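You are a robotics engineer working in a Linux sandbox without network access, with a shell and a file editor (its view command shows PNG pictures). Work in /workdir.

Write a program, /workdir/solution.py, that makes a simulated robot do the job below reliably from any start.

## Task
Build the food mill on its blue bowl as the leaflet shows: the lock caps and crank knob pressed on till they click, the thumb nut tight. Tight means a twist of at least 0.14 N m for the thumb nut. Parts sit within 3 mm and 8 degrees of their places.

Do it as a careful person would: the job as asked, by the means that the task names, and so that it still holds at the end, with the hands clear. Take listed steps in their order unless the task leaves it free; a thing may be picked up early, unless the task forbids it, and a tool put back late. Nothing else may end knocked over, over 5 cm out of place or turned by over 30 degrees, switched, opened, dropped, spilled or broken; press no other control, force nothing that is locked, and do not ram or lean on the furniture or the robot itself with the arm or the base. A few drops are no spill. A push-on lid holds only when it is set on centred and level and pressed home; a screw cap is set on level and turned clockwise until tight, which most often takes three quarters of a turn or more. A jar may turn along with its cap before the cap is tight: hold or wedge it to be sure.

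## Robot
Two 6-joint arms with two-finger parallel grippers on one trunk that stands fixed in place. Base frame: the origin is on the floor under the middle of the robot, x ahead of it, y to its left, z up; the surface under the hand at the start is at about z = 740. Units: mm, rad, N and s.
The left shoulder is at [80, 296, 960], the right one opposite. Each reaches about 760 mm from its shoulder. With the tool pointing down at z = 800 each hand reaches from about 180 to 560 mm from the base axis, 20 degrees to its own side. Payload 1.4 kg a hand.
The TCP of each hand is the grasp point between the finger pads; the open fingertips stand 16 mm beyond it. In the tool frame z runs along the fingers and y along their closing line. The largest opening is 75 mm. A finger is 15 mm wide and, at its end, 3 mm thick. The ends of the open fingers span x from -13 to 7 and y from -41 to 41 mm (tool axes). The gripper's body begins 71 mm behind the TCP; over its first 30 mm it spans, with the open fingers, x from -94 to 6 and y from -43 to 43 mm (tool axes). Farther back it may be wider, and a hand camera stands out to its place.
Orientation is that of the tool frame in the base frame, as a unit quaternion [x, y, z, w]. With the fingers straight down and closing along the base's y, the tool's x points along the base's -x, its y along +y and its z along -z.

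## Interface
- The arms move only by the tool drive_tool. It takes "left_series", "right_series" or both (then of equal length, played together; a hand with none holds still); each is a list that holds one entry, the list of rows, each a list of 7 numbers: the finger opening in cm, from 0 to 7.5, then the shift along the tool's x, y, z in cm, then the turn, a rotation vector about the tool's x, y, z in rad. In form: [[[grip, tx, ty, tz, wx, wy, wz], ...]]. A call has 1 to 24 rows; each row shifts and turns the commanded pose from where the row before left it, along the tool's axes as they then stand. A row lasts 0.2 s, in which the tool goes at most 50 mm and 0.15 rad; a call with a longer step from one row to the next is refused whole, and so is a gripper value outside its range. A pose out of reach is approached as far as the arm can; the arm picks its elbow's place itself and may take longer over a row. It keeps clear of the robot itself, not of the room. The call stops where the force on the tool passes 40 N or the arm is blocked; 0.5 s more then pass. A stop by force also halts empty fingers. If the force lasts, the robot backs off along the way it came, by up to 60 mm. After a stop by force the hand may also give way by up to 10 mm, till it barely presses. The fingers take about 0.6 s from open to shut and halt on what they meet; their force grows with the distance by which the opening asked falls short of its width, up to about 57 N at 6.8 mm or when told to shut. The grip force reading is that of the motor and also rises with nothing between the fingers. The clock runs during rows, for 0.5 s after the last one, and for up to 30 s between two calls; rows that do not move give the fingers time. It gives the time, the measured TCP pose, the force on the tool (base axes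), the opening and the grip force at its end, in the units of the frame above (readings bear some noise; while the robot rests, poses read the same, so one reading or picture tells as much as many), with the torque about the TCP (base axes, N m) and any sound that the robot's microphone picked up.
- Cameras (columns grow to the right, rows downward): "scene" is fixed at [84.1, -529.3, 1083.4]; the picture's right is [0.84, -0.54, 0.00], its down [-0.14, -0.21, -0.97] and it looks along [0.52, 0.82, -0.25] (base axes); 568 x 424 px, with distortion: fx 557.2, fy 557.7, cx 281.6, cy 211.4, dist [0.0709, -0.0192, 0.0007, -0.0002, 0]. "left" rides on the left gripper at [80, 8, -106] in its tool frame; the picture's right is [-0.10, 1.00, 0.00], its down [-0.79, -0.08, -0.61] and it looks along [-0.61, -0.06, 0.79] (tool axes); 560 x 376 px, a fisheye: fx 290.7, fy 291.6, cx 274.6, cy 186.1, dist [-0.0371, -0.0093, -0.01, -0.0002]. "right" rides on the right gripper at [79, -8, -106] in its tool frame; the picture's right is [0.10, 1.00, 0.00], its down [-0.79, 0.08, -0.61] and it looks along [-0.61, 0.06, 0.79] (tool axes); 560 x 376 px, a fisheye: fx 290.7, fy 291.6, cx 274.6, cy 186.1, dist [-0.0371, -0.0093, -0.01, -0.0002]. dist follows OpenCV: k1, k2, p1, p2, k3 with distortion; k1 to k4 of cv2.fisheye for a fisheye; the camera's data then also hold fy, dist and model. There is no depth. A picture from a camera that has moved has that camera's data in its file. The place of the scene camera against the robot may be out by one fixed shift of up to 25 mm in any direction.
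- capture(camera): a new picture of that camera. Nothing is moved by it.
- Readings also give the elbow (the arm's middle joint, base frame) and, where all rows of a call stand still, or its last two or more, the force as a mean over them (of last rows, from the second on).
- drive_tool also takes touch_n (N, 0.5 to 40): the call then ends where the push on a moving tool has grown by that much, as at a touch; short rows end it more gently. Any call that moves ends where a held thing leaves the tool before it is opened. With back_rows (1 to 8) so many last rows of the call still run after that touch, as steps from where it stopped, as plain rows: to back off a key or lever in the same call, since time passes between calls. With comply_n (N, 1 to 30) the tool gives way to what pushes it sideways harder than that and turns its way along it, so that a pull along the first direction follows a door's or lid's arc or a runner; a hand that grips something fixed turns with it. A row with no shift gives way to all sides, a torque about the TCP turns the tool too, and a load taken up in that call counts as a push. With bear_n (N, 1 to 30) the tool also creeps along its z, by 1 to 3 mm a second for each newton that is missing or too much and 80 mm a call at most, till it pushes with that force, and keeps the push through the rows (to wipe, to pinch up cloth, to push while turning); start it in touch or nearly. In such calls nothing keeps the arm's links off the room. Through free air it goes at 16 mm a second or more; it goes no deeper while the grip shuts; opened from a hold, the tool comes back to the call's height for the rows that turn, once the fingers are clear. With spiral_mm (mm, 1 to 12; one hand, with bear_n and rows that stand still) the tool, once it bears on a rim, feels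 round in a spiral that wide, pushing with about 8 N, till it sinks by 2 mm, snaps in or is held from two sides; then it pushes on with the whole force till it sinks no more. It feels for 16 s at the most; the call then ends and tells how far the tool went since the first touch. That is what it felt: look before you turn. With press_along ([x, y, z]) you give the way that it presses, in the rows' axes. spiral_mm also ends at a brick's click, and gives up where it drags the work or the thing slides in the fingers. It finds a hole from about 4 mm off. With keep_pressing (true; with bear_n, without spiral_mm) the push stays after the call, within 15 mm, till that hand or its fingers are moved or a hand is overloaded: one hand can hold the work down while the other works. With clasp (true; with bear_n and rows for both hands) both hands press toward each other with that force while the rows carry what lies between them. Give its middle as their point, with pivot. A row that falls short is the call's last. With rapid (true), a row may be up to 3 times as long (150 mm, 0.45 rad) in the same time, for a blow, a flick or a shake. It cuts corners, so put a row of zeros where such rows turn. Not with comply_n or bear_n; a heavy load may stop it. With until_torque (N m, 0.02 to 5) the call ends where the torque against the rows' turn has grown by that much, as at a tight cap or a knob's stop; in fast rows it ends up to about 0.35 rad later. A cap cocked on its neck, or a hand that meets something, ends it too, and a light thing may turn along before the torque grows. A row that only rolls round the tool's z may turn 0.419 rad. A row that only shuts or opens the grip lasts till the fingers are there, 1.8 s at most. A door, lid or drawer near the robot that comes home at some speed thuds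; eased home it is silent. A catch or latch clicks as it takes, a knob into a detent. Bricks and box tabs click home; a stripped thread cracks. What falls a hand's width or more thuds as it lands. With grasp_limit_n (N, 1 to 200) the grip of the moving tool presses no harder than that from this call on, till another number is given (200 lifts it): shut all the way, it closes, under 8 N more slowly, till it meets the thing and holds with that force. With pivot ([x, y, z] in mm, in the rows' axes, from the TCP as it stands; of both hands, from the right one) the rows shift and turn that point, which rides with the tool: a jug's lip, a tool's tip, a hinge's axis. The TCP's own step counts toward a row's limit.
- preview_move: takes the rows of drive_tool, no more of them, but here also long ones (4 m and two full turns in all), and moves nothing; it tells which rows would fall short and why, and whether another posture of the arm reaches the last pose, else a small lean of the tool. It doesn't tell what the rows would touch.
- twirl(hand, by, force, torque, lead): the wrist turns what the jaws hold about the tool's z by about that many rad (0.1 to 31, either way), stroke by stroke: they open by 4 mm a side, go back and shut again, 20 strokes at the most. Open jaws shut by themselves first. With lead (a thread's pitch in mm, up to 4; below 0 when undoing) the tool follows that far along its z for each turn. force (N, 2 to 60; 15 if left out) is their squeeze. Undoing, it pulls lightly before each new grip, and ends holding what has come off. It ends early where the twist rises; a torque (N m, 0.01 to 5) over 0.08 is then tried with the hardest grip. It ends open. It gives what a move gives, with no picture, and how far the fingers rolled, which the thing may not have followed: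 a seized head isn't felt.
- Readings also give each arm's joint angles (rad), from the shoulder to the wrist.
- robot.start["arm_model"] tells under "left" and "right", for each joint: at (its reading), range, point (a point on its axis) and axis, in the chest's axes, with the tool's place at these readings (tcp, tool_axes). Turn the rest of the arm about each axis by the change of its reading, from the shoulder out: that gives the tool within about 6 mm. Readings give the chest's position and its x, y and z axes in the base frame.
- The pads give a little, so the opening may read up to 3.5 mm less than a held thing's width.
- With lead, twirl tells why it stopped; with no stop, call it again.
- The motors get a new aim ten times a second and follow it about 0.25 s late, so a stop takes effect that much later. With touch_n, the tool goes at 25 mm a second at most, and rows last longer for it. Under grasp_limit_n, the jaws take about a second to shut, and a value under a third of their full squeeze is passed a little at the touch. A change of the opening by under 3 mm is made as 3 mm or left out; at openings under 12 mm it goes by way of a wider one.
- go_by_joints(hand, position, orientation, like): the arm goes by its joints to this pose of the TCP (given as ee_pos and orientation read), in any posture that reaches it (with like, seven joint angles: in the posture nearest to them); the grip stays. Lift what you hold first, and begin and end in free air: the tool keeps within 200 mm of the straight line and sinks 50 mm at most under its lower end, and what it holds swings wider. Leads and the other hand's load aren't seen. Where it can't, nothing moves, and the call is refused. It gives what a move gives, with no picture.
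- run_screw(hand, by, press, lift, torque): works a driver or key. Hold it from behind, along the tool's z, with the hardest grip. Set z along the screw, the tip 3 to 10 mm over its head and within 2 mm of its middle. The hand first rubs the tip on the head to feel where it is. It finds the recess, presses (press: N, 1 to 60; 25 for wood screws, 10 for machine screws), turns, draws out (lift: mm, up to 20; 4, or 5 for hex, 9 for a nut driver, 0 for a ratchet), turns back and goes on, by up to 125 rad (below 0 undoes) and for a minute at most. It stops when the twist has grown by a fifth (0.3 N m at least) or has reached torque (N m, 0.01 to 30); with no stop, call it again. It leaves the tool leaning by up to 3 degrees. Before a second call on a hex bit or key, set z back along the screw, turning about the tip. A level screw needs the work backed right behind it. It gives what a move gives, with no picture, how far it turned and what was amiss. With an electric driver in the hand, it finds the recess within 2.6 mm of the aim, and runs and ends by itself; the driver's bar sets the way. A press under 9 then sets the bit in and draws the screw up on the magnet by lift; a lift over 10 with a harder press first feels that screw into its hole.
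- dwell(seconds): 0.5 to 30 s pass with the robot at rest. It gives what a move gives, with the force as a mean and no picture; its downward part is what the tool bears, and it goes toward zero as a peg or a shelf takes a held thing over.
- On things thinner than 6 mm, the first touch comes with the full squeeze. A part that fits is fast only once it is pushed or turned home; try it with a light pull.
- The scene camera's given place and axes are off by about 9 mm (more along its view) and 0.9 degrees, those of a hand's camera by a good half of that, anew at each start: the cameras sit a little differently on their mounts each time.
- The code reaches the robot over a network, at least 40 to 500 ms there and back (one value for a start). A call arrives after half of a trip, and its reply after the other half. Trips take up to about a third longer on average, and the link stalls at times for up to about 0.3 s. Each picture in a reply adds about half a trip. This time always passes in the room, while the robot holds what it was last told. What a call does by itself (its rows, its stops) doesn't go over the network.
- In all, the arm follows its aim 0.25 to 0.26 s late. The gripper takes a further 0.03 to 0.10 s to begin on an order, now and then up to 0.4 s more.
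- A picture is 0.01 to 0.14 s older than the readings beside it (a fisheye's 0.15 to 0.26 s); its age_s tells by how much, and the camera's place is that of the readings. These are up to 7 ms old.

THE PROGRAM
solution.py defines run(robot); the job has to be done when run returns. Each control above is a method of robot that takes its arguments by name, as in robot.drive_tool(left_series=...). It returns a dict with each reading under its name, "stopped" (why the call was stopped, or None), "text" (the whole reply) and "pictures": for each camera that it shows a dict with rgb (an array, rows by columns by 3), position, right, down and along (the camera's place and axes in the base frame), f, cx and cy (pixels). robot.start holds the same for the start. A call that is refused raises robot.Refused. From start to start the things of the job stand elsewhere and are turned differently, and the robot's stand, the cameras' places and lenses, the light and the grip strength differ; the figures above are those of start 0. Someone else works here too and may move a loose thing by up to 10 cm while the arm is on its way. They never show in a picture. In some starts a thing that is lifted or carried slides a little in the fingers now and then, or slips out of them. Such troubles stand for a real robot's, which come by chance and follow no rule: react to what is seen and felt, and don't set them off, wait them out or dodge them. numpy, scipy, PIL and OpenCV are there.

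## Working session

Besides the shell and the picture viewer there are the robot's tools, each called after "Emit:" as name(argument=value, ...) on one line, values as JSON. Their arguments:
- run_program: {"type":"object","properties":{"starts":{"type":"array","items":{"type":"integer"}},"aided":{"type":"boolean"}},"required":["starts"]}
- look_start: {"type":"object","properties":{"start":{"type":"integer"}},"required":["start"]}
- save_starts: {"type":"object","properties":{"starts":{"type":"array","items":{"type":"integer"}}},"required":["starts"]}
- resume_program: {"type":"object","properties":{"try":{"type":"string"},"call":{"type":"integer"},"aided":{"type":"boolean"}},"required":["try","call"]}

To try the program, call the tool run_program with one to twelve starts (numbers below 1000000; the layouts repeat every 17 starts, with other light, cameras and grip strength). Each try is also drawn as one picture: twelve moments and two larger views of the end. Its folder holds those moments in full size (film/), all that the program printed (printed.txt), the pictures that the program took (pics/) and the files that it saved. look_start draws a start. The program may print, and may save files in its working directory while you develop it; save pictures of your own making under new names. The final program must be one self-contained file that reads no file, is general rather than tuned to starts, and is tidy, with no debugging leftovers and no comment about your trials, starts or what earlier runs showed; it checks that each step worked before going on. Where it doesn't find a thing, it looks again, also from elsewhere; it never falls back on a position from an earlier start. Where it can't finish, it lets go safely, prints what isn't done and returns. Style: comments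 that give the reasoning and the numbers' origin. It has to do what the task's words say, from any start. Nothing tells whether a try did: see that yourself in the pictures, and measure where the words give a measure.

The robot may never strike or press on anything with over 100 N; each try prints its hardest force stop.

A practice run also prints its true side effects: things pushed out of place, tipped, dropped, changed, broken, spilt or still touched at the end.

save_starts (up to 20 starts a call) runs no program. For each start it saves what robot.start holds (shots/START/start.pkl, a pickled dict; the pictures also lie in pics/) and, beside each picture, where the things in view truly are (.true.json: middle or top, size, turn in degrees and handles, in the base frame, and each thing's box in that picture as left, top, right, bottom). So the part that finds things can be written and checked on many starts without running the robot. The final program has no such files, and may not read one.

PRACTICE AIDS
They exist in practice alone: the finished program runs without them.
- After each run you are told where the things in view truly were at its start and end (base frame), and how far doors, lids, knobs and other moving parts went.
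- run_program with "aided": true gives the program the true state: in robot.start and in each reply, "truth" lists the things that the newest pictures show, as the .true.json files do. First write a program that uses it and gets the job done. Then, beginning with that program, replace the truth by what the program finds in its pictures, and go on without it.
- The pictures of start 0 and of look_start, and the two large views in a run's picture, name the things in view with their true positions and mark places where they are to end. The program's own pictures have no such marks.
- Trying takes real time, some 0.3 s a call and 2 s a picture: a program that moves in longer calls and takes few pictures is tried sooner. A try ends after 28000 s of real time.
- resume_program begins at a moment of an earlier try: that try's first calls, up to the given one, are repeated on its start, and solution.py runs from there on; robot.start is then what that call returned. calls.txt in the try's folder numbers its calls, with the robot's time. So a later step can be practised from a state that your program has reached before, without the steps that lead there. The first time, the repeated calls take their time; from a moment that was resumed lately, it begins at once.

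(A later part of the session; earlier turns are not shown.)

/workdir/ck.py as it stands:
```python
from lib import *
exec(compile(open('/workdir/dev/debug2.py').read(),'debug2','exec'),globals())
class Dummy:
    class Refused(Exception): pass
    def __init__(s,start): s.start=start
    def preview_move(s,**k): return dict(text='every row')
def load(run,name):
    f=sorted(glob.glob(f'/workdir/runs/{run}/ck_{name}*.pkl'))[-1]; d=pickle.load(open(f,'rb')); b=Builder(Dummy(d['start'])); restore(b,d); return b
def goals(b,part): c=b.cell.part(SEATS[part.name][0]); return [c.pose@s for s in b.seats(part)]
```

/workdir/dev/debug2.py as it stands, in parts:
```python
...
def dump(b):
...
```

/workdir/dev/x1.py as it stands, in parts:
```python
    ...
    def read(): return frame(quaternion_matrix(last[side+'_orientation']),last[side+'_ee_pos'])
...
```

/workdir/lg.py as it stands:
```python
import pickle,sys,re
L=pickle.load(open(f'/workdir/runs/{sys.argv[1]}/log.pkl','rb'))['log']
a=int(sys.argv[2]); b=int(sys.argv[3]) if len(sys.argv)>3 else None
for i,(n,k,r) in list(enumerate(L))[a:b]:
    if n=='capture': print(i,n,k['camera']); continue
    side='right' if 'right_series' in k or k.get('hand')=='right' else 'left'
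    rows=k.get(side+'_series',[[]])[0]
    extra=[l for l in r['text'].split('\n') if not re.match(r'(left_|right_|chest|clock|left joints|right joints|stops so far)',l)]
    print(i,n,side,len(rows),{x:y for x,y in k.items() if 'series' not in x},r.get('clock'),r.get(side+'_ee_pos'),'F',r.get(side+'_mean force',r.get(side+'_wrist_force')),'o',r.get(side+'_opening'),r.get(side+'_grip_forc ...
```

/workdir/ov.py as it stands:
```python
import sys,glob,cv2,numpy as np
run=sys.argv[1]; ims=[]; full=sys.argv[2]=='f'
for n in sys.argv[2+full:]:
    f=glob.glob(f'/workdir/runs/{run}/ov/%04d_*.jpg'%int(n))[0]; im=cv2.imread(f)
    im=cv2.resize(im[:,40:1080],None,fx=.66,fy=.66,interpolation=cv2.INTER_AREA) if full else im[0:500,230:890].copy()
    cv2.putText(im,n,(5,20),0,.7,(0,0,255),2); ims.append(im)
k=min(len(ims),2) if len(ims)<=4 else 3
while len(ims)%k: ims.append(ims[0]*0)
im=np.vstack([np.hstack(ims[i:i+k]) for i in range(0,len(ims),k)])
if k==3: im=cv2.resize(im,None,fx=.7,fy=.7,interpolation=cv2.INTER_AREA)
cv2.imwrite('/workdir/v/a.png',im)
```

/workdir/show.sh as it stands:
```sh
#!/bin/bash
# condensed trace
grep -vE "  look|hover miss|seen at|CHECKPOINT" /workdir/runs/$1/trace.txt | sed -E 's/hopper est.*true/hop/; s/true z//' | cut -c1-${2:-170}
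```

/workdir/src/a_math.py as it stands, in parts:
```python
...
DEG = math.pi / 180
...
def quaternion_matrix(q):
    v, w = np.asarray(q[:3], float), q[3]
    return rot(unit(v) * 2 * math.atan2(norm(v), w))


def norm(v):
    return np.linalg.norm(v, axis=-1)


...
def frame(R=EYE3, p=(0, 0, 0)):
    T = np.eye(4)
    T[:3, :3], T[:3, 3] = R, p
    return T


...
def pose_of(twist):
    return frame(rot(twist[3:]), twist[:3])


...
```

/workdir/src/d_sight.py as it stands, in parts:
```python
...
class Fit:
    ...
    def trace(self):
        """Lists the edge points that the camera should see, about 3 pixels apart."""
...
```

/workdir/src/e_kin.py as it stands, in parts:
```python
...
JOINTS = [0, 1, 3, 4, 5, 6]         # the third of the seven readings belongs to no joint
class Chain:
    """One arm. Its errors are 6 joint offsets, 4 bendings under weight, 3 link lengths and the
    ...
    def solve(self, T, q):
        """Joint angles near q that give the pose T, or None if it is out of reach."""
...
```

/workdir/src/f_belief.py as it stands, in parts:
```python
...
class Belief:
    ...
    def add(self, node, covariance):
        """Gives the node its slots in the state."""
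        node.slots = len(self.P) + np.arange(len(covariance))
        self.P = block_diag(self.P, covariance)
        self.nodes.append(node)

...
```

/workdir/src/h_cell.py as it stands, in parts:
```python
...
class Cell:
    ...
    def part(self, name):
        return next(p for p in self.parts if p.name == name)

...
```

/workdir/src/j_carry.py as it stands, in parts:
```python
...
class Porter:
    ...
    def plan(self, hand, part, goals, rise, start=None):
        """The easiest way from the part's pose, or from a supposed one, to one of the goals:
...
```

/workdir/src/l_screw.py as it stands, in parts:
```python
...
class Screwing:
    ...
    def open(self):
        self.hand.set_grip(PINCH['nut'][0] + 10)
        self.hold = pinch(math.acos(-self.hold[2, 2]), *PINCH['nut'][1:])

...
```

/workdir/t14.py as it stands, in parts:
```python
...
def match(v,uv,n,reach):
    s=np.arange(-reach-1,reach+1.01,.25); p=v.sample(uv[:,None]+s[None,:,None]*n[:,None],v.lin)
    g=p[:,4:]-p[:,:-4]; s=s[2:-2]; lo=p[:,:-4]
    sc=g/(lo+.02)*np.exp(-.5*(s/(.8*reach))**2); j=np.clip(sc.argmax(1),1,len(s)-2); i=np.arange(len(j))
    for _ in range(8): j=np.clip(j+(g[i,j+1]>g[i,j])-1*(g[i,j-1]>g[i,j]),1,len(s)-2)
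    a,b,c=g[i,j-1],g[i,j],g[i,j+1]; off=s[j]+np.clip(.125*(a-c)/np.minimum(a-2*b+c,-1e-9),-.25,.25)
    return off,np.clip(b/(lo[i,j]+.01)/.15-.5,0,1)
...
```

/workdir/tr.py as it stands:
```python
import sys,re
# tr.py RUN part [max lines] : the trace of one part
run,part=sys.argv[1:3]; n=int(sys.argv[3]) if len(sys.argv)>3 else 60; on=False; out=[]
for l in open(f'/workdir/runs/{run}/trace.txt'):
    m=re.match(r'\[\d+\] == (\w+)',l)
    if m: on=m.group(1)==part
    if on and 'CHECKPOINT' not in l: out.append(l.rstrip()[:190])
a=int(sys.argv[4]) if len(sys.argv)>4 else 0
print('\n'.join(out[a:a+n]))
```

```bash
cd /workdir && cat > t58.py <<'E'
import pickle,numpy as np,sys,glob
# jumps of things that no hand holds
for run in sys.argv[1:]:
    L=pickle.load(open(f'/workdir/runs/{run}/log.pkl','rb'))['log']
    last={}
    for i,(n,k,r) in enumerate(L):
        if n!='capture': continue
        for t in r.get('truth',[]):
            nm=t['name']
            if nm not in('mill bowl','mill hopper'): continue
            if nm in last:
                j,u=last[nm]; d=np.linalg.norm(np.subtract(t['centre'],u['centre'])); dy=(t['yaw']-u['yaw']+180)%360-180
                if (d>6 or abs(dy)>6) and abs(t['centre'][2]-u['centre'][2])<4 and (nm=='mill bowl' or t['centre'][2]==830):
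                    print(run,nm,j,'->',i,u['centre'],t['centre'],'d %.0f dyaw %.0f'%(d,dy))
            last[nm]=(i,t)
E
timeout 500 python t58.py $(ls runs | grep -E '^036')
```

```text
036_start46 mill bowl 22 -> 25 [560.0, 146.0, 771.0] [559.0, 91.0, 771.0] d 55 dyaw 1
036_start48 mill bowl 562 -> 569 [514.0, 123.0, 771.0] [513.0, 114.0, 771.0] d 9 dyaw 12
036_start48 mill hopper 562 -> 569 [513.0, 122.0, 830.0] [514.0, 114.0, 830.0] d 8 dyaw 12
036_start50 mill bowl 1020 -> 1056 [517.0, 191.0, 771.0] [527.0, 208.0, 771.0] d 20 dyaw -7
036_start53 mill bowl 90 -> 93 [560.0, 146.0, 771.0] [532.0, 157.0, 771.0] d 30 dyaw -38
036_start53 mill hopper 90 -> 93 [560.0, 148.0, 832.0] [532.0, 157.0, 830.0] d 29 dyaw -72
036_start53 mill bowl 585 -> 606 [531.0, 157.0, 771.0] [517.0, 168.0, 771.0] d 18 dyaw -1
036_start53 mill hopper 585 -> 606 [532.0, 157.0, 830.0] [517.0, 168.0, 830.0] d 19 dyaw -1
036_start55 mill bowl 542 -> 544 [561.0, 208.0, 771.0] [543.0, 231.0, 771.0] d 29 dyaw -36
036_start55 mill hopper 542 -> 544 [560.0, 208.0, 830.0] [542.0, 231.0, 830.0] d 29 dyaw -38
036_start57 mill bowl 1234 -> 1269 [540.0, 150.0, 771.0] [553.0, 171.0, 771.0] d 25 dyaw -10
```

```bash
cd /workdir && cat lib.py; cat > t59.py <<'E'
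from lib import *
import sys
def paths(run,side='left'):
    D=pickle.load(open(f'/workdir/runs/{run}/log.pkl','rb')); L=D['log']; rd=lambda r:frame(quaternion_matrix(r[side+'_orientation']),r[side+'_ee_pos'])
    ch=Chain(D['start']['arm_model'][side],np.array(D['start']['chest position']))
    C=rd(D['start']); q=np.array(D['start'][side+'_joint angles'])[JOINTS]; out={}
    for i,(n,k,r) in enumerate(L):
        if n=='capture': continue
        rows=k.get(side+'_series',[[]])[0]; P=[]
        for row in rows:
            C=C@pose_of(np.array(row[1:])*(10,10,10,1,1,1)); q2=ch.solve(C,q); q=q if q2 is None else q2; P.append((C,q2))
        if rows and (r['stopped'] or 'spiral_mm' in k): C=rd(r)
        q=np.array(r[side+'_joint angles'])[JOINTS]
        out[i]=P,r
    return out,ch
if __name__=='__main__':
    out,ch=paths(sys.argv[1],sys.argv[4] if len(sys.argv)>4 else 'left')
    for i in range(int(sys.argv[2]),int(sys.argv[3])):
        if i in out and out[i][0]:
            print(i,'clock',out[i][1]['clock'])
            for C,q in out[i][0]: print('   ',C[:3,3].round(0),'pitch %.0f'%(math.acos(-C[2,2])/DEG),q)
E
timeout 100 python t59.py 036_start55 543 544; timeout 100 python t59.py 036_start53 86 94; python lg.py 036_start53 84 95 | cut -c1-150
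```

```text
import os; os.environ["OMP_NUM_THREADS"]=os.environ["OPENBLAS_NUM_THREADS"]="1"
import glob
for _f in sorted(glob.glob('/workdir/src/*.py'))+['/workdir/dev/debug.py']: exec(compile(open(_f).read(),_f,'exec'))
543 clock 810.5
    [556.  11. 816.] pitch 25 [0.54 1.15 0.72 0.83 1.63 0.04]
    [544.  19. 844.] pitch 25 [0.54 1.02 0.85 0.82 1.62 0.03]
    [548.  49. 856.] pitch 25 [0.49 0.95 0.94 0.81 1.62 0.03]
    [550.  80. 868.] pitch 25 [0.44 0.88 1.03 0.79 1.62 0.03]
    [548. 111. 878.] pitch 25 [0.38 0.81 1.12 0.78 1.62 0.03]
    [544. 141. 888.] pitch 25 [0.33 0.73 1.2  0.77 1.62 0.02]
    [537. 171. 897.] pitch 25 [0.28 0.66 1.29 0.75 1.62 0.02]
    [527. 200. 904.] pitch 25 [0.23 0.59 1.38 0.74 1.62 0.02]
    [515. 227. 911.] pitch 25 [0.17 0.52 1.46 0.73 1.62 0.02]
    [501. 253. 916.] pitch 25 [0.12 0.45 1.55 0.71 1.62 0.01]
    [501. 253. 916.] pitch 25 [0.12 0.45 1.55 0.71 1.62 0.01]
    [501. 253. 916.] pitch 25 [0.12 0.45 1.55 0.71 1.62 0.01]
86 clock 109.7
    [540. 100. 834.] pitch 29 [0.51 0.94 1.09 0.77 1.95 0.02]
87 clock 110.5
    [540. 100. 834.] pitch 29 [0.51 0.94 1.09 0.77 1.95 0.02]
88 clock 112.1
    [540. 100. 849.] pitch 29 [0.51 0.92 1.05 0.82 1.95 0.02]
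    [540. 100. 863.] pitch 29 [0.51 0.91 1.01 0.87 1.95 0.02]
    [540. 101. 878.] pitch 29 [0.51 0.9  0.97 0.92 1.95 0.02]
    [540. 101. 878.] pitch 29 [0.51 0.9  0.97 0.92 1.95 0.02]
    [540. 101. 878.] pitch 29 [0.51 0.9  0.97 0.92 1.95 0.02]
91 clock 115.2
    [528. 130. 888.] pitch 27 [0.46 0.81 1.08 0.92 1.91 0.02]
    [513. 158. 896.] pitch 24 [0.4  0.72 1.19 0.93 1.87 0.03]
    [494. 184. 903.] pitch 21 [0.35 0.63 1.31 0.93 1.82 0.03]
    [472. 209. 912.] pitch 19 [0.3  0.53 1.42 0.94 1.78 0.03]
    [447. 231. 918.] pitch 16 [0.24 0.44 1.53 0.95 1.74 0.04]
    [420. 251. 923.] pitch 14 [0.19 0.34 1.64 0.95 1.7  0.04]
    [391. 268. 926.] pitch 12 [0.13 0.25 1.75 0.96 1.66 0.04]
    [361. 281. 927.] pitch 9 [0.08 0.15 1.86 0.97 1.61 0.05]
    [330. 291. 926.] pitch 8 [0.03 0.05 1.97 0.98 1.57 0.05]
84 drive_tool left 3 {} 106.3 [538.7, 99.9, 838.4] F [-0.22, 0.29, 1.06] o 3.4 53.4 
85 drive_tool left 3 {} 107.5 [538.8, 100.8, 837.7] F [1.6, -3.05, 8.88] o 3.3 53.8 
86 drive_tool left 1 {} 109.7 [538.7, 100.0, 839.0] F [-0.97, 0.34, 0.06] o 19.3 0.1 
87 drive_tool left 1 {} 110.5 [538.7, 100.0, 839.0] F [-0.64, -0.25, -0.05] o 19.3 0.3 
88 drive_tool left 5 {} 112.1 [542.6, 97.8, 873.6] F [0.94, -1.07, -1.66] o 19.3 0.6 
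89 capture left
90 capture right
91 drive_tool left 9 {} 115.2 [332.8, 293.0, 925.4] F [1.4, 0.1, 0.0] o 19.3 0.0 
92 drive_tool right 13 {} 118.6 [609.5, -121.9, 850.6] F [-2.64, -1.07, 0.28] o 75.0 0.0 
93 capture right
94 capture right
```

```bash
cd /workdir && cat > t60.py <<'E'
import pickle,numpy as np,sys,glob,re
rows=[]
for d in sorted(glob.glob('/workdir/runs/036*')):
    L=pickle.load(open(d+'/log.pkl','rb'))['log']
    el={}; cur={}
    for i,(n,k,r) in enumerate(L):
        if n!='capture': cur={s:r[s+'_joint angles'] for s in('left','right')}
        el[i+1]=dict(cur)
    sur=set()
    for l in open(d+'/trace.txt'):
        m=re.match(r'\[(\d+)\]\s+SURPRISE (\w)',l)
        if m: sur.add(int(m.group(1)))
        m=re.match(r'\[(\d+)\]\s+look (\w) (.*)',l)
        if m:
            i=int(m.group(1)); s='left' if m.group(2)=='l' else 'right'
            ncap=0
            while L[i-1-ncap][0]=='capture' and L[i-1-ncap][1]['camera']==s: ncap+=1
            rows.append((el[i][s][3],i in sur,ncap,d[-2:],i,s,m.group(3)))
pickle.dump(rows,open('elb.pkl','wb'))
for a,b in zip([0,.4,.45,.5,.55,.6,.65,.7,.8,.9,1.0,1.2],[.4,.45,.5,.55,.6,.65,.7,.8,.9,1.0,1.2,3]):
    R=[r for r in rows if a<=r[0]<b]
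    if R: print(a,b,len(R),'surprise %.2f'%np.mean([r[1] for r in R]),'caps %.2f'%np.mean([r[2] for r in R]),'3caps %.2f'%np.mean([r[2]>=3 for r in R]))
for r in sorted(rows)[:45]: print(r)
E
timeout 500 python t60.py | cut -c1-170
```

```text
0 0.4 1 surprise 0.00 caps 3.00 3caps 1.00
0.4 0.45 3 surprise 0.00 caps 1.33 3caps 0.00
0.45 0.5 8 surprise 0.12 caps 1.62 3caps 0.12
0.5 0.55 11 surprise 0.09 caps 1.73 3caps 0.09
0.55 0.6 16 surprise 0.00 caps 1.69 3caps 0.00
0.6 0.65 16 surprise 0.00 caps 1.38 3caps 0.06
0.65 0.7 30 surprise 0.00 caps 1.43 3caps 0.00
0.7 0.8 63 surprise 0.05 caps 1.56 3caps 0.05
0.8 0.9 99 surprise 0.01 caps 1.58 3caps 0.01
0.9 1.0 111 surprise 0.02 caps 1.56 3caps 0.01
1.0 1.2 213 surprise 0.01 caps 1.49 3caps 0.01
1.2 3 1642 surprise 0.02 caps 1.66 3caps 0.00
(0.349, False, 3, '55', 569, 'left', 'cap:0.03!')
(0.41, False, 1, '53', 476, 'left', 'cap:0.79')
(0.426, False, 1, '57', 785, 'left', 'cap:0.87')
(0.445, False, 2, '57', 796, 'left', 'cap:0.76')
(0.468, False, 1, '53', 471, 'left', 'cap:0.83')
(0.476, False, 2, '53', 469, 'left', 'cap:0.90')
(0.48, False, 1, '55', 606, 'left', 'cap:0.68')
(0.49, False, 2, '52', 623, 'left', 'bri:0.96')
(0.494, True, 3, '55', 629, 'left', 'kno:0.95 cap:0.00! cap:0.89')
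(0.496, False, 1, '57', 26, 'left', 'hop:0.83')
(0.496, False, 2, '53', 95, 'right', 'bow:0.18! bri:0.97 rot:0.90 nut:0.00! cap:0.85 dis:0.82')
(0.499, False, 1, '54', 1061, 'left', 'kno:0.88')
(0.508, False, 2, '54', 489, 'left', 'cap:0.83')
(0.511, False, 1, '53', 465, 'right', 'bow:0.84 hop:0.78 bri:0.95 nut:1.00! cap:0.90')
(0.511, True, 3, '55', 593, 'left', 'cap:0.86')
(0.517, False, 2, '55', 122, 'right', 'dis:0.62')
(0.518, False, 1, '57', 787, 'left', 'cap:0.86')
(0.52, False, 2, '56', 652, 'left', 'bow:0.00! bri:0.73 hop:0.88 cap:0.78')
(0.532, False, 1, '47', 1040, 'left', 'bow:0.55! hop:0.78 bri:0.84')
(0.532, False, 2, '54', 203, 'left', 'rot:0.82')
(0.543, False, 2, '47', 1057, 'left', 'bow:0.60! hop:0.75 bri:0.47!')
(0.545, False, 2, '47', 958, 'left', 'bow:0.88! hop:0.77 bri:0.77')
(0.548, False, 1, '52', 388, 'left', 'bri:0.89 rot:0.82')
(0.55, False, 1, '57', 834, 'left', 'cap:0.90')
(0.552, False, 1, '54', 502, 'left', 'cap:0.69')
(0.552, False, 2, '47', 516, 'left', 'bow:0.00! bri:0.79 hop:0.85 cap:0.88')
(0.555, False, 2, '47', 394, 'left', 'bow:0.83 hop:0.74 bri:1.00')
(0.562, False, 2, '52', 401, 'left', 'bri:0.91 rot:0.75')
(0.562, False, 2, '57', 843, 'left', 'cap:0.69')
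(0.569, False, 1, '52', 390, 'left', 'bri:0.88 rot:0.81')
(0.576, False, 2, '54', 206, 'left', 'rot:0.83')
(0.579, False, 2, '54', 492, 'left', 'cap:0.84')
(0.586, False, 2, '46', 651, 'left', 'bow:0.00! bri:0.91 hop:0.86 cap:0.84')
(0.588, False, 2, '54', 215, 'left', 'rot:0.81')
(0.59, False, 1, '52', 631, 'left', 'bri:0.86')
(0.593, False, 1, '57', 1284, 'left', 'hop:0.21! bri:0.22! bow:0.00! nut:0.35!')
(0.593, False, 2, '47', 408, 'left', 'bow:0.82 hop:0.68 bri:0.88')
(0.595, False, 2, '55', 611, 'left', 'cap:0.69')
(0.597, False, 2, '50', 672, 'left', 'bow:0.00! bri:0.94 hop:0.37! cap:0.81')
(0.606, False, 1, '46', 139, 'right', 'bow:0.82 bri:0.94 dis:0.75')
(0.606, False, 1, '57', 836, 'left', 'cap:0.80')
(0.618, False, 1, '55', 134, 'right', 'dis:0.85')
(0.627, False, 1, '55', 543, 'left', 'cap:0.84')
(0.627, False, 1, '56', 1182, 'left', 'bow:0.70! hop:0.83 bri:0.87')
(0.63, False, 1, '55', 401, 'left', 'bow:0.00! hop:0.84 rot:0.80 col:0.91')
```

```bash
cd /workdir && python - <<'E'
import pickle,numpy as np,cv2
np.set_printoptions(precision=2,suppress=True,linewidth=200)
L=pickle.load(open('/workdir/runs/036_start55/log.pkl','rb'))['log']
ims=[]
for i in (576,577,578,590,591,592,594,595,596):
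    p=L[i][2]['pictures']['left']; im=p['rgb'][:,:,::-1].copy(); cv2.putText(im,str(i),(5,20),0,.7,(0,0,255),2)
    ims.append(im)
cv2.imwrite('v/a.png',cv2.resize(np.vstack([np.hstack(ims[i:i+3]) for i in (0,3,6)]),None,fx=.75,fy=.75,interpolation=cv2.INTER_AREA))
E
```

```text
(no output)
```

View /workdir/v/a.png

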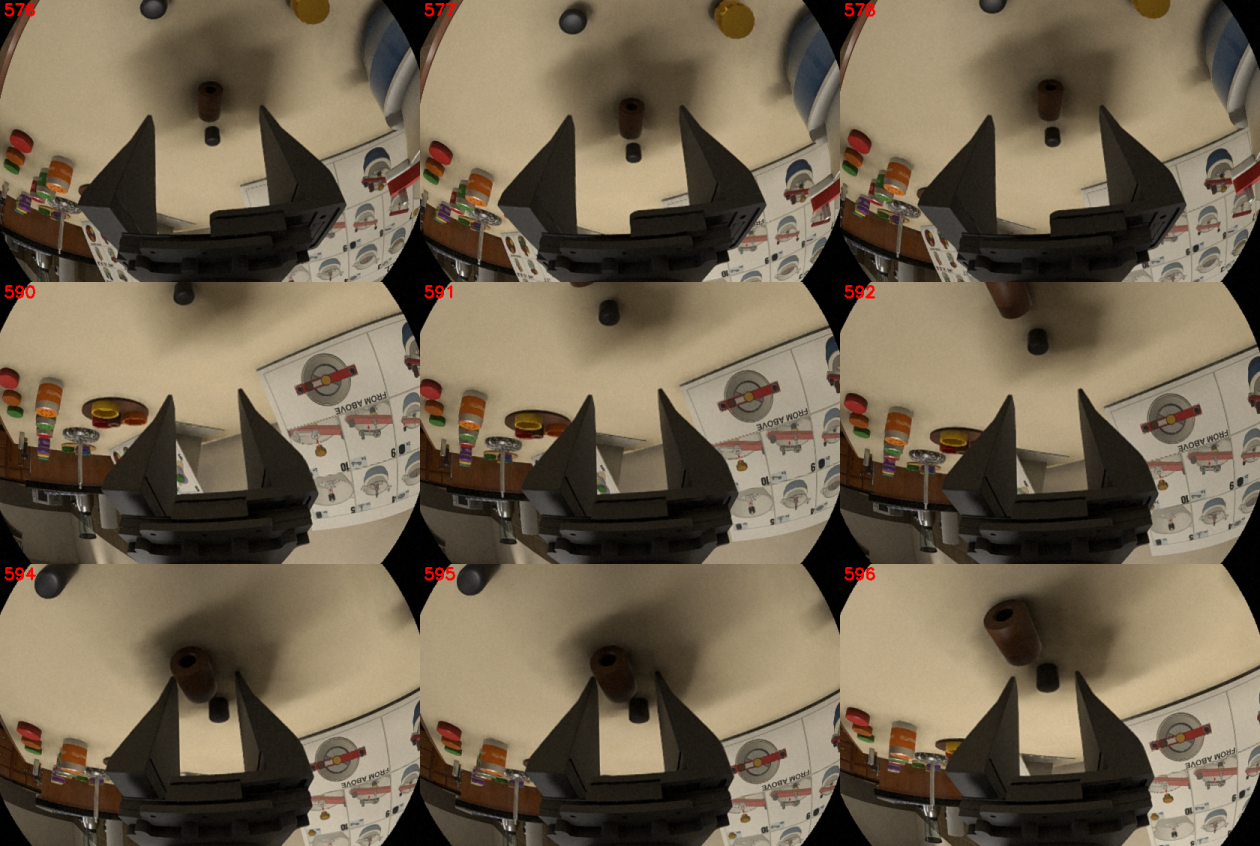

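```bash
cd /workdir && ./show.sh 036_start49 200 | tail -42; ./show.sh 036_start52 200 | head -12;  ./show.sh 036_start52 200 | tail -40
```

```text
[304]  picked left open 20.4 slid [-0.   0.1  0.2 -0.1  0.4  0. ]
[366]  lower collar -> 1.6 at [ 0.4 -0.  -1.4] F [-0.13 -0.11  8.98]
[373]  left collar est [485.2  95.8 849.6] y-72 t0.4 z844.6 true [483  94 849] y-106 t0 z844 | hop [482  92 830] y-13 t0 z784
[373] == bridge
[378]  pick left pitch 30 bridge est [ 486.7 -133.4  745.4] y145 t0.1 z740.4 true [ 485 -134  745] y-35 t0 z740
[390] SETBACK the bridge can't be made out in the fingers
[390] WITHDRAW left bridge
[394] SETBACK the bridge can't be made out in the fingers
[394] WITHDRAW left bridge
[398] SETBACK the bridge can't be made out in the fingers
[398] WITHDRAW left bridge
[402] SETBACK the bridge can't be made out in the fingers
[402] WITHDRAW right None
[405] == bridge
[409] SEARCH bridge
[418]  find True bridge est [397.6 280.3 745.2] y-1 t0.1 z740.1 true [393 282 754] y0 t6 z740
[419] SETBACK there is no way to hold the bridge
[419] WITHDRAW left bridge
[420] SETBACK a pose is out of the left arm's reach
[420] WITHDRAW left bridge
[421] SETBACK a pose is out of the left arm's reach
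[421] WITHDRAW left bridge
[421] SETBACK a pose is out of the left arm's reach
[421] WITHDRAW right None
[424] == bridge
[425] SETBACK the left arm finds no place to look from
[425] WITHDRAW left bridge
[425] SETBACK a pose is out of the left arm's reach
[425] WITHDRAW left bridge
[425] SETBACK a pose is out of the left arm's reach
[425] WITHDRAW left bridge
[425] SETBACK a pose is out of the left arm's reach
[425] WITHDRAW right None
[428] == bridge
[429] SETBACK the left arm finds no place to look from
[429] WITHDRAW left bridge
[429] SETBACK a pose is out of the left arm's reach
[429] WITHDRAW left bridge
[429] SETBACK a pose is out of the left arm's reach
[429] WITHDRAW left bridge
[429] SETBACK a pose is out of the left arm's reach
[429] WITHDRAW right None
[38] SEARCH crank
[59]  find False crank est [23. -0. 13.] y0 t0.0 z0.0 true [360 448 753] y-118 t0 z740
[75]  find False crank est [23. -0. 13.] y0 t0.0 z0.0 true [360 448 753] y-118 t0 z740
[75] SETBACK the crank is nowhere to be seen
[75] WITHDRAW left None
[78] WITHDRAW right None
[102]  find False crank est [23. -0. 13.] y0 t0.0 z0.0 true [360 448 753] y-118 t0 z740
[102]  find False crank est [23. -0. 13.] y0 t0.0 z0.0 true [360 448 753] y-118 t0 z740
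[108]  find False crank est [23. -0. 13.] y0 t0.0 z0.0 true [360 448 753] y-118 t0 z740
[108]  find False crank est [23. -0. 13.] y0 t0.0 z0.0 true [360 448 753] y-118 t0 z740
[118]  find False crank est [23. -0. 13.] y0 t0.0 z0.0 true [360 448 753] y-118 t0 z740
[118]  find False crank est [23. -0. 13.] y0 t0.0 z0.0 true [360 448 753] y-118 t0 z740
[727]  left cap est [453.8 194.1 873.5] y-6 t0.1 z865.3 true [457 194 873] y14 t0 z865 | hop [516 151 830] y144 t0 z784
[727] == cap
[730]  pick left pitch 30 cap est [473.8  20.9 748.3] y0 t0.1 z740.1 true [476  21 748] y60 t0 z740
[742]  picked left open 15.6 slid [ 0.5 -0.4  1.1 -0.1  0.3 -0. ]
[782]  lower cap -> 1.3 at [ 1.5 -1.3 -0.1] F [ 0.79 -0.06  3.7 ]
[789]   !! ['heard: snap']
[790]  pressed [[2.15, -1.83, 24.09], [1.76, -1.91, 26.6], [0.18, -2.23, 30.4], [-2.16, 0.59, -0.85]]
[796]  left cap est [571.9 107.9 873.6] y9 t0.2 z865.4 true [575 108 873] y68 t0 z865 | hop [516 151 830] y144 t0 z784
[796] == crank
[800]  pick left pitch 22 crank est [355.8 450.8 753. ] y-118 t0.2 z740.1 true [360 448 753] y-118 t0 z740
[810]  picked left open 6.8 slid [-0.3  0.1  0.3 -0.4  0.5  0.4]
[810] SETBACK no clear way for the left arm
[810] WITHDRAW left crank
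[816]  lower crank -> 1.9 at [-0.1 -0.3 -1. ] F [-4.22 -3.34 10.05]
[821] WITHDRAW right None
[824] == crank
[828]  pick left pitch 22 crank est [356.1 449.6 753. ] y-119 t0.4 z740.1 true [359 448 753] y-118 t0 z740
[838]  picked left open 6.8 slid [-0.2 -0.3  0.2 -0.9  0.4  0.7]
[838] SETBACK no clear way for the left arm
[838] WITHDRAW left crank
[844]  lower crank -> 1.6 at [0.1 1.1 0. ] F [-1.1   0.09  6.21]
[849] WITHDRAW right None
[852] == crank
[856]  pick left pitch 22 crank est [356.9 450.5 753. ] y-119 t0.4 z740.1 true [360 449 753] y-119 t0 z740
[865]  picked left open 6.5 slid [ 0.4 -0.8 -0.5 -0.1  0.7  0.3]
[865] SETBACK no clear way for the left arm
[865] WITHDRAW left crank
[871]  lower crank -> 1.2 at [-1.   1.  -0.8] F [-3.43 -1.16  7.19]
[875] WITHDRAW right None
[878] == crank
[883]  pick left pitch 22 crank est [354.9 451.3 752.9] y-119 t0.5 z740.1 true [359 450 753] y-119 t0 z740
[894]  picked left open 6.5 slid [ 0.1 -0.7 -0.2 -1.   0.1  0.6]
[894] SETBACK no clear way for the left arm
[894] WITHDRAW left crank
[895] SETBACK a pose is out of the left arm's reach
[895] WITHDRAW left crank
[896] SETBACK a pose is out of the left arm's reach
[896] WITHDRAW left crank
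[897] SETBACK a pose is out of the left arm's reach
[897] WITHDRAW right None
```

```bash
cd /workdir && python tr.py 036_start49 bridge 22; ls runs/036_start49/ov | awk -F_ '$1>375 && $1<410' | tr '\n' ' '; python ov.py 036_start49 f 377 380 383 390 2>&1 | tail -1; python lg.py 036_start49 377 392 | cut -c1-150
```

```text
[373] == bridge
[377]   look r bow:0.73 hop:0.81 kno:0.79 bri:0.92
[378]  pick left pitch 30 bridge est [ 486.7 -133.4  745.4] y145 t0.1 z740.4 true [ 485 -134  745] y-35 t0 z740
[381]   look l bri:0.54
[384]   look l bri:0.46
[390]   look l bri:0.43!
[390] SETBACK the bridge can't be made out in the fingers
[390] WITHDRAW left bridge
[394]   look l bri:0.37!
[394] SETBACK the bridge can't be made out in the fingers
[394] WITHDRAW left bridge
[398]   look l bri:0.40!
[398] SETBACK the bridge can't be made out in the fingers
[398] WITHDRAW left bridge
[402]   look l bri:0.41!
[402] SETBACK the bridge can't be made out in the fingers
[402] WITHDRAW right None
[405] == bridge
[409]   look r cra:0.54! bri:0.43!
[409] SEARCH bridge
[418]  find True bridge est [397.6 280.3 745.2] y-1 t0.1 z740.1 true [393 282 754] y0 t6 z740
[419] SETBACK there is no way to hold the bridge
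0377_right.jpg 0381_left.jpg 0384_left.jpg 0390_left.jpg 0394_left.jpg 0398_left.jpg 0402_left.jpg 0409_right.jpg IndexError: list index out of range
377 drive_tool right 8 {} 512.7 [332.0, -309.9, 925.6] F [2.4, 0.2, 0.7] o 75.0 0.1 
378 drive_tool left 22 {} 519.6 [470.8, -145.2, 814.4] F [-0.19, -0.29, 0.63] o 46.4 0.1 
379 capture left
380 capture left
381 drive_tool left 4 {} 522.1 [474.4, -146.5, 784.1] F [-3.54, 3.65, 0.28] o 46.4 0.1 
382 capture left
383 capture left
384 drive_tool left 4 {} 524.5 [474.3, -149.7, 772.6] F [0.21, -0.29, 1.12] o 46.4 0.2 
385 drive_tool left 3 {} 525.9 [473.5, -148.3, 770.2] F [1.58, -1.63, 4.34] o 46.4 0.1 
386 drive_tool left 1 {'grasp_limit_n': 200} 527.0 [475.2, -150.0, 770.1] F [-0.59, 0.98, 2.15] o 20.8 59.1 
387 drive_tool left 1 {} 528.0 [475.3, -150.0, 770.5] F [-3.7, 4.35, 0.03] o 20.8 59.2 
388 drive_tool left 4 {} 529.8 [472.8, -146.8, 798.1] F [0.7, -0.94, -1.27] o 20.8 59.0 
389 capture left
390 drive_tool left 8 {} 532.6 [474.1, -146.9, 875.2] F [-3.2, 3.99, -0.66] o 20.8 59.0 
391 drive_tool left 4 {} 534.5 [475.7, -147.1, 804.6] F [0.28, 0.21, -0.06] o 20.8 59.1 
```

```bash
cd /workdir && python ov.py 036_start49 f 377 381 384 390; python - <<'E'
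import pickle,numpy as np,cv2
L=pickle.load(open('/workdir/runs/036_start49/log.pkl','rb'))['log']
for i in (378,381,384,388,390): print(L[i][2]['left_joint angles'])
E
```

```text
[0.838, 1.131, 0.0, 0.815, 0.609, 1.66, 0.164]
[0.838, 1.194, 0.0, 0.812, 0.552, 1.67, 0.175]
[0.843, 1.204, 0.0, 0.843, 0.496, 1.677, 0.183]
[0.841, 1.15, 0.0, 0.848, 0.546, 1.681, 0.185]
[0.84, 1.1, 0.0, 0.644, 0.787, 1.679, 0.183]
```

View /workdir/v/a.png

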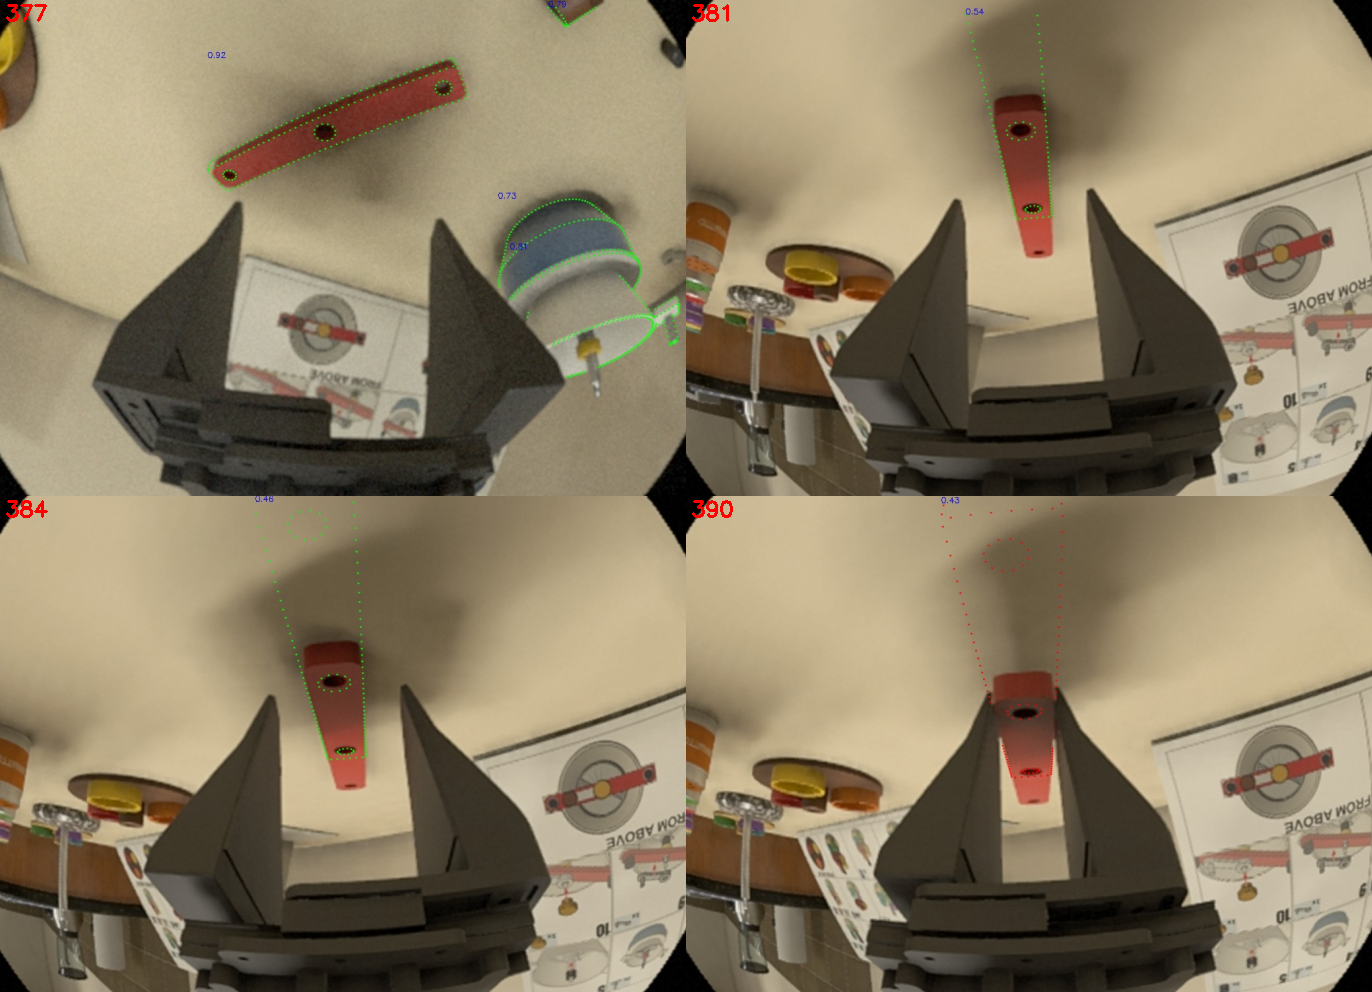

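```bash
cd /workdir && cat > t61.py <<'E'
import re,glob,numpy as np,collections
S=collections.defaultdict(list)
for d in sorted(glob.glob('/workdir/runs/03[6-9]*')+glob.glob('/workdir/runs/02[4-8]*')):
    try: lines=open(d+'/trace.txt').read().split('\n')
    except: continue
    phase=None;k=0
    for l in lines:
        m=re.match(r'\[(\d+)\]\s+pick (\w+) pitch \d+ (\w+)',l)
        if m: phase=m.group(3);k=0;continue
        m=re.match(r'\[(\d+)\]\s+look (\w) (.*)',l)
        if m and phase:
            f=m.group(3).split()[-1]; S[(phase,min(k,2))].append((float(f[4:8]),d[-2:],m.group(1))); k+=1
            if k==3: phase=None
        if 'SETBACK' in l: phase=None
for key in sorted(S):
    v=sorted(S[key]); print(key,len(v),'med %.2f'%np.median([x[0] for x in v]),' '.join('%.2f(%s:%s)'%x for x in v[:4]))
E
python t61.py; ./show.sh 036_start46 150 | grep -B3 -A8 -i "slipped" | head -70; grep -l slipped runs/*/printed.txt
```

```text
('bridge', 0) 22 med 0.97 0.54(49:381) 0.91(41:483) 0.96(35:647) 0.96(35:672)
('bridge', 1) 22 med 0.94 0.46(49:384) 0.84(35:674) 0.87(45:431) 0.89(52:625)
('bridge', 2) 22 med 0.85 0.43(49:390) 0.76(45:442) 0.79(35:656) 0.80(41:491)
('cap', 0) 45 med 0.85 0.03(55:569) 0.70(41:634) 0.76(41:660) 0.76(48:466)
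('cap', 1) 44 med 0.82 0.74(45:517) 0.74(46:515) 0.75(35:744) 0.77(47:464)
('cap', 2) 41 med 0.80 0.68(55:606) 0.69(54:502) 0.69(57:843) 0.71(41:668)
('collar', 0) 21 med 0.84 0.05(39:353) 0.78(37:570) 0.82(35:566) 0.82(39:373)
('collar', 1) 18 med 0.80 0.01(39:362) 0.68(53:325) 0.72(45:367) 0.77(37:572)
('collar', 2) 17 med 0.88 0.75(35:576) 0.75(45:373) 0.78(41:423) 0.79(39:386)
('crank', 0) 20 med 0.82 0.68(51:704) 0.76(46:714) 0.76(51:733) 0.76(51:767)
('crank', 1) 20 med 0.84 0.68(51:735) 0.71(51:707) 0.74(51:770) 0.76(46:717)
('crank', 2) 20 med 0.84 0.22(39:674) 0.28(39:648) 0.67(46:723) 0.70(51:745)
('disc', 0) 67 med 0.76 0.41(37:182) 0.48(37:202) 0.60(46:92) 0.61(37:244)
('disc', 1) 67 med 0.73 0.00(34:198) 0.00(34:213) 0.04(52:298) 0.45(37:205)
('disc', 2) 63 med 0.80 0.32(37:211) 0.45(37:297) 0.66(38:161) 0.67(48:120)
('hopper', 0) 25 med 0.82 0.68(34:33) 0.71(42:46) 0.78(37:44) 0.78(38:29)
('hopper', 1) 25 med 0.78 0.65(42:49) 0.66(38:31) 0.70(34:36) 0.70(36:38)
('hopper', 2) 25 med 0.76 0.66(37:55) 0.66(42:56) 0.67(36:44) 0.67(45:42)
('knob', 0) 20 med 0.87 0.76(54:1066) 0.77(45:1046) 0.78(41:1443) 0.79(41:1145)
('knob', 1) 20 med 0.81 0.69(45:1049) 0.74(41:1148) 0.74(45:1077) 0.74(45:1172)
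('knob', 2) 20 med 0.81 0.71(41:1758) 0.72(45:1085) 0.72(45:1275) 0.73(45:1377)
('nut', 0) 10 med 0.89 0.80(54:706) 0.82(46:822) 0.85(51:806) 0.86(47:628)
('nut', 1) 10 med 0.86 0.78(46:825) 0.80(54:709) 0.80(57:972) 0.83(50:801)
('nut', 2) 10 med 0.83 0.71(46:831) 0.72(57:978) 0.74(54:719) 0.82(50:807)
('rotor', 0) 22 med 0.81 0.75(35:302) 0.75(39:173) 0.76(37:414) 0.76(42:238)
('rotor', 1) 22 med 0.80 0.72(39:175) 0.72(43:326) 0.75(35:304) 0.75(40:427)
('rotor', 2) 22 med 0.77 0.69(43:331) 0.71(42:245) 0.74(35:314) 0.74(46:203)
('spring', 0) 32 med 0.79 0.32(43:702) 0.35(43:690) 0.63(42:394) 0.68(48:245)
('spring', 1) 31 med 0.77 0.57(42:396) 0.58(43:699) 0.66(43:381) 0.66(52:444)
('spring', 2) 29 med 0.86 0.43(40:650) 0.56(42:404) 0.68(57:350) 0.72(47:280)
```

```bash
cd /workdir && cat runs/036_start46/printed.txt; ./show.sh 036_start46 150 | grep -B6 -A8 -iE "SETBACK" | head -90; cat runs/*/printed.txt | sort | uniq -c | sort -rn | sed -E 's/[0-9]+\.[0-9]+/N/' | grep -i setback | head -30 | cut -c1-170
```

```text
Setback: the right arm was stopped: stopped in row 5 (right hand): the held thing left the tool; the commanded pose is now the measured one.
Setback: a pose is out of the left arm's reach.
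Setback: a pose is out of the left arm's reach.
Setback: a pose is out of the left arm's reach.
Setback: the left arm was stopped: stopped in row 7 (left hand): the held thing left the tool; the commanded pose is now the measured one.
Setback: the left arm was stopped: stopped in row 6 (left hand): the held thing left the tool; the commanded pose is now the measured one.
The food mill is built.
[78]  lower hopper -> 1.8 at [ 1.3  1.6 -1.2] F [-2.16  0.17  8.35]
[85]  left hop [559  91 830] y169 t0 z784
[85] == disc
[90]  pick right pitch 30 disc est [ 657.  -168.8  754. ] y-1 t0.3 z739.8 true [ 657 -167  754] y-37 t0 z740
[104]  picked right open 10.6 slid [-4.2 -0.8 -5.   0.   0.9  0. ]
[105]   !! ['stopped in row 5 (right hand): the held thing left the tool; the commanded pose is now the measured one']
[105] SETBACK the right arm was stopped: stopped in row 5 (right hand): the held thing left the tool; the commanded pose is now the measured one
[105] WITHDRAW left None
[108] WITHDRAW right disc
[111] == disc
[114] SEARCH disc
[122]  find True disc est [ 612.6 -137.7  754.2] y0 t0.1 z740.0 true [ 610 -136  754] y-32 t0 z740
[123]  pick right pitch 22 disc est [ 612.6 -137.7  754.2] y0 t0.1 z740.0 true [ 610 -136  754] y-32 t0 z740
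[129]   SURPRISE r disc
[139]  picked right open 10.6 slid [-4.3 -1.  -4.4  0.1 -0.3  0. ]
--
[567]   !! ['heard: snap']
[568]  pressed [[-0.56, -0.35, 1.09], [-0.89, 0.09, 5.41], [-3.97, 0.81, 7.25], [-3.21, 0.75, -0.34]]
[574]  left cap est [488.6 107.4 873.2] y-11 t0.1 z865.0 true [488 104 873] y-119 t0 z865 | hop [560  90 830] y169 t0 z784
[574] == cap
[577]  pick left pitch 38 cap est [412.2 217.2 747.9] y1 t0.0 z739.7 true [412 214 748] y-113 t0 z740
[588]  picked left open 15.7 slid [-0.1 -0.2  1.1 -1.6 -3.8 -0. ]
[588] SETBACK a pose is out of the left arm's reach
[588] WITHDRAW left cap
[596]  lower cap -> 2.8 at [ 5.3 -1.4 -0.2] F [-4.19  0.99 11.33]
[600] WITHDRAW right None
[603] == cap
[606]  pick left pitch 38 cap est [418.5 215.7 747.9] y1 t0.0 z739.7 true [419 213 748] y-112 t0 z740
[616]  picked left open 15.7 slid [ 0.7 -0.4  0.7 -1.5 -4.5 -0. ]
[616] SETBACK a pose is out of the left arm's reach
[616] WITHDRAW left cap
[623]  lower cap -> 2.8 at [ 4.7 -1.9 -0.3] F [-3.9   0.98 11.87]
[628] WITHDRAW right None
[631] == cap
[635]  pick left pitch 38 cap est [424.5 213.1 747.9] y1 t0.0 z739.7 true [424 210 748] y-112 t0 z740
[648]  picked left open 15.7 slid [-0.4 -0.1  1.6 -1.2 -1.6  0. ]
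[695]  lower cap -> 2.1 at [ 1.  -0.2  0.3] F [ 2.77 -1.14  4.81]
[696]   !! ['heard: snap']
[697]  pressed [[4.56, -1.52, 2.61], [2.77, -1.14, 4.81], [-2.82, 1.3, 7.88], [-3.66, 1.56, -2.3]]
[699] SETBACK a pose is out of the left arm's reach
[699] WITHDRAW left None
[702] WITHDRAW right None
[705] == cap
[707]  left cap est [631.2  77.9 873.4] y-12 t0.2 z865.2 true [631  76 873] y-124 t0 z865 | hop [559  90 830] y169 t0 z784
[707] == crank
[711]  pick left pitch 38 crank est [345.6 406.9 753. ] y-108 t0.0 z740.0 true [346 402 753] y-108 t0 z740
[723]  picked left open 21.4 slid [-1.6  0.4 -0.9  0.7  0.4 -0.9]
[724]   !! ['stopped in row 7 (left hand): the held thing left the tool; the commanded pose is now the measured one']
[724] SETBACK the left arm was stopped: stopped in row 7 (left hand): the held thing left the tool; the commanded pose is now the measured one
[724] WITHDRAW left crank
[727] WITHDRAW right None
[730] == crank
[733] SEARCH crank
[740]  find True crank est [463.  410.9 753. ] y78 t0.0 z740.0 true [463 408 753] y77 t0 z740
[740]  pick left pitch 22 crank est [463.  410.9 753. ] y78 t0.0 z740.0 true [463 408 753] y77 t0 z740
[751]  picked left open 20.2 slid [-0.9  0.2  0.7 -0.   0.6  0.3]
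[752]   !! ['stopped in row 6 (left hand): the held thing left the tool; the commanded pose is now the measured one']
[752] SETBACK the left arm was stopped: stopped in row 6 (left hand): the held thing left the tool; the commanded pose is now the measured one
[752] WITHDRAW left crank
[755] WITHDRAW right None
[758] == crank
[762] SEARCH crank
[771]  find True crank est [561.4 264.9 753. ] y-45 t0.0 z740.0 true [561 262 753] y-45 t0 z740
[771]  pick left pitch 22 crank est [561.4 264.9 753. ] y-45 t0.0 z740.0 true [561 262 753] y-45 t0 z740
[781]  picked left open 20.2 slid [-1.9 -0.8  1.  -0.5  0.8  0.2]
[811]  lower crank -> 2.2 at [0.  0.4 1. ] F [ 3.92 -1.54  2.62]
      7 Setback: the cap does not click.
      6 Setback: the nut is nowhere to be seen.
      6 Setback: the nut does not get tight.
      6 Setback: no clear way for the left arm.
      6 Setback: a pose is out of the left arm's reach.
      4 Setback: the mill is not where it was seen.
      4 Setback: the knob does not click.
      3 Setback: no clear way for the right arm.
      3     raise Setback(f'the {self.side} arm was stopped: {self.halted}')
      2 Setback: the left arm was stopped: stopped in row 7 (left hand): the held thing left the tool; the commanded pose is now the measured one.
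      2 Setback: the left arm finds no place to look from.
      2 Setback: the fingers closed to N mm on the nut.
      2 Setback: the crank is nowhere to be seen.
      2 Setback: the crank is not seen on the mill.
      2 Setback: the cap has passed beside its seat.
      2 FAILED Setback('the disc is not where it was seen')
      2 FAILED Setback('no clear way for the left arm')
      2 <run_path>.Setback: a pose is out of the left arm's reach
      2     raise Setback(f'a pose is out of the {self.side} arm\'s reach')
      1 Setback: there is no way to hold the bridge.
      1 Setback: the spring sits N mm high and leans by 8 degrees.
      1 Setback: the spring sits -N mm high and leans by 3 degrees.
      1 Setback: the spring sits -N mm high and leans by 4 degrees.
      1 Setback: the spring catches 53 mm over its seat.
      1 Setback: the right arm was stopped: stopped in row 5 (right hand): the held thing left the tool; the commanded pose is now the measured one.
      1 Setback: the left arm was stopped: stopped in row 6 (left hand): the held thing left the tool; the commanded pose is now the measured one.
      1 Setback: the left arm was stopped: stopped in row 12 (left hand): the arm was blocked; the commanded pose is now the measured one.
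      1 Setback: the fingers closed to N mm on the spring.
      1 Setback: the disc is not where it was seen.
      1 Setback: the cap is not where it was seen.
```

```bash
cd /workdir && ./show.sh 036_start52 200 | sed -n '12,24p'; python lg.py 036_start52 796 812 | cut -c1-150; cat > t62.py <<'E'
from ck import *
b=load('036_start52','9_796'); c=b.cell; print(c.wall,c.front)
crank=c.part('crank'); G=goals(b,crank)
print(b.porter.plan(c.left,crank,G,45)[0])
D=pickle.load(open('/workdir/runs/036_start52/log.pkl','rb'))
print([p for p in D['previews'] if 'every row' not in p][-12:])
E
timeout 300 python t62.py | cut -c1-3000
```

```text
[118]  find False crank est [23. -0. 13.] y0 t0.0 z0.0 true [360 448 753] y-118 t0 z740
[118] SEARCH crank
[141]  find False crank est [23. -0. 13.] y0 t0.0 z0.0 true [360 448 753] y-118 t0 z740
[156]  find False crank est [23. -0. 13.] y0 t0.0 z0.0 true [360 448 753] y-118 t0 z740
[156] SETBACK the crank is nowhere to be seen
[156] WITHDRAW left None
[159] WITHDRAW right None
[184]  find False crank est [23. -0. 13.] y0 t0.0 z0.0 true [360 448 753] y-118 t0 z740
[184]  find False crank est [23. -0. 13.] y0 t0.0 z0.0 true [360 448 753] y-118 t0 z740
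[189]  find False crank est [23. -0. 13.] y0 t0.0 z0.0 true [360 448 753] y-118 t0 z740
[189]  find False crank est [23. -0. 13.] y0 t0.0 z0.0 true [360 448 753] y-118 t0 z740
[199]  find False crank est [23. -0. 13.] y0 t0.0 z0.0 true [360 448 753] y-118 t0 z740
[199]  find False crank est [23. -0. 13.] y0 t0.0 z0.0 true [360 448 753] y-118 t0 z740
796 drive_tool right 13 {} 983.8 [340.5, -311.1, 921.9] F [0.4, -0.4, -1.1] o 74.8 0.0 
797 drive_tool left 14 {} 987.6 [315.4, 399.5, 828.7] F [1.16, -0.08, -0.5] o 75.1 0.0 
798 capture left
799 drive_tool left 9 {} 991.2 [335.6, 294.1, 929.1] F [-2.1, 0.5, 0.0] o 75.1 0.0 
800 drive_tool left 8 {} 1000.9 [339.6, 431.5, 812.9] F [-0.01, -0.06, 1.35] o 44.9 0.1 
801 capture left
802 drive_tool left 4 {} 1002.6 [344.6, 428.2, 779.1] F [0.41, 0.41, 1.11] o 32.0 0.0 
803 capture left
804 drive_tool left 5 {} 1004.5 [342.9, 426.3, 765.5] F [-0.22, 0.04, 1.23] o 32.0 0.0 
805 drive_tool left 3 {} 1005.7 [343.0, 426.7, 764.2] F [-0.65, -0.07, 1.32] o 32.0 0.1 
806 drive_tool left 1 {'grasp_limit_n': 200} 1007.0 [343.0, 426.8, 764.3] F [-0.21, 0.49, 0.69] o 6.8 53.9 
807 drive_tool left 1 {} 1007.9 [343.0, 426.8, 764.3] F [0.01, 0.32, 1.01] o 6.8 54.2 
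808 drive_tool left 4 {} 1009.3 [345.1, 427.1, 795.5] F [-0.08, 0.16, -1.73] o 6.8 54.0 
809 capture left
810 drive_tool left 8 {} 1012.3 [344.0, 426.8, 865.8] F [-0.14, -0.08, -2.23] o 6.8 53.7 
811 drive_tool left 5 {} 1014.2 [342.0, 426.0, 798.0] F [-0.11, -0.22, 0.11] o 6.8 54.3 
492.5 300.0
26.22511578745628
[]
```

View /workdir/runs/036_start52/film.png

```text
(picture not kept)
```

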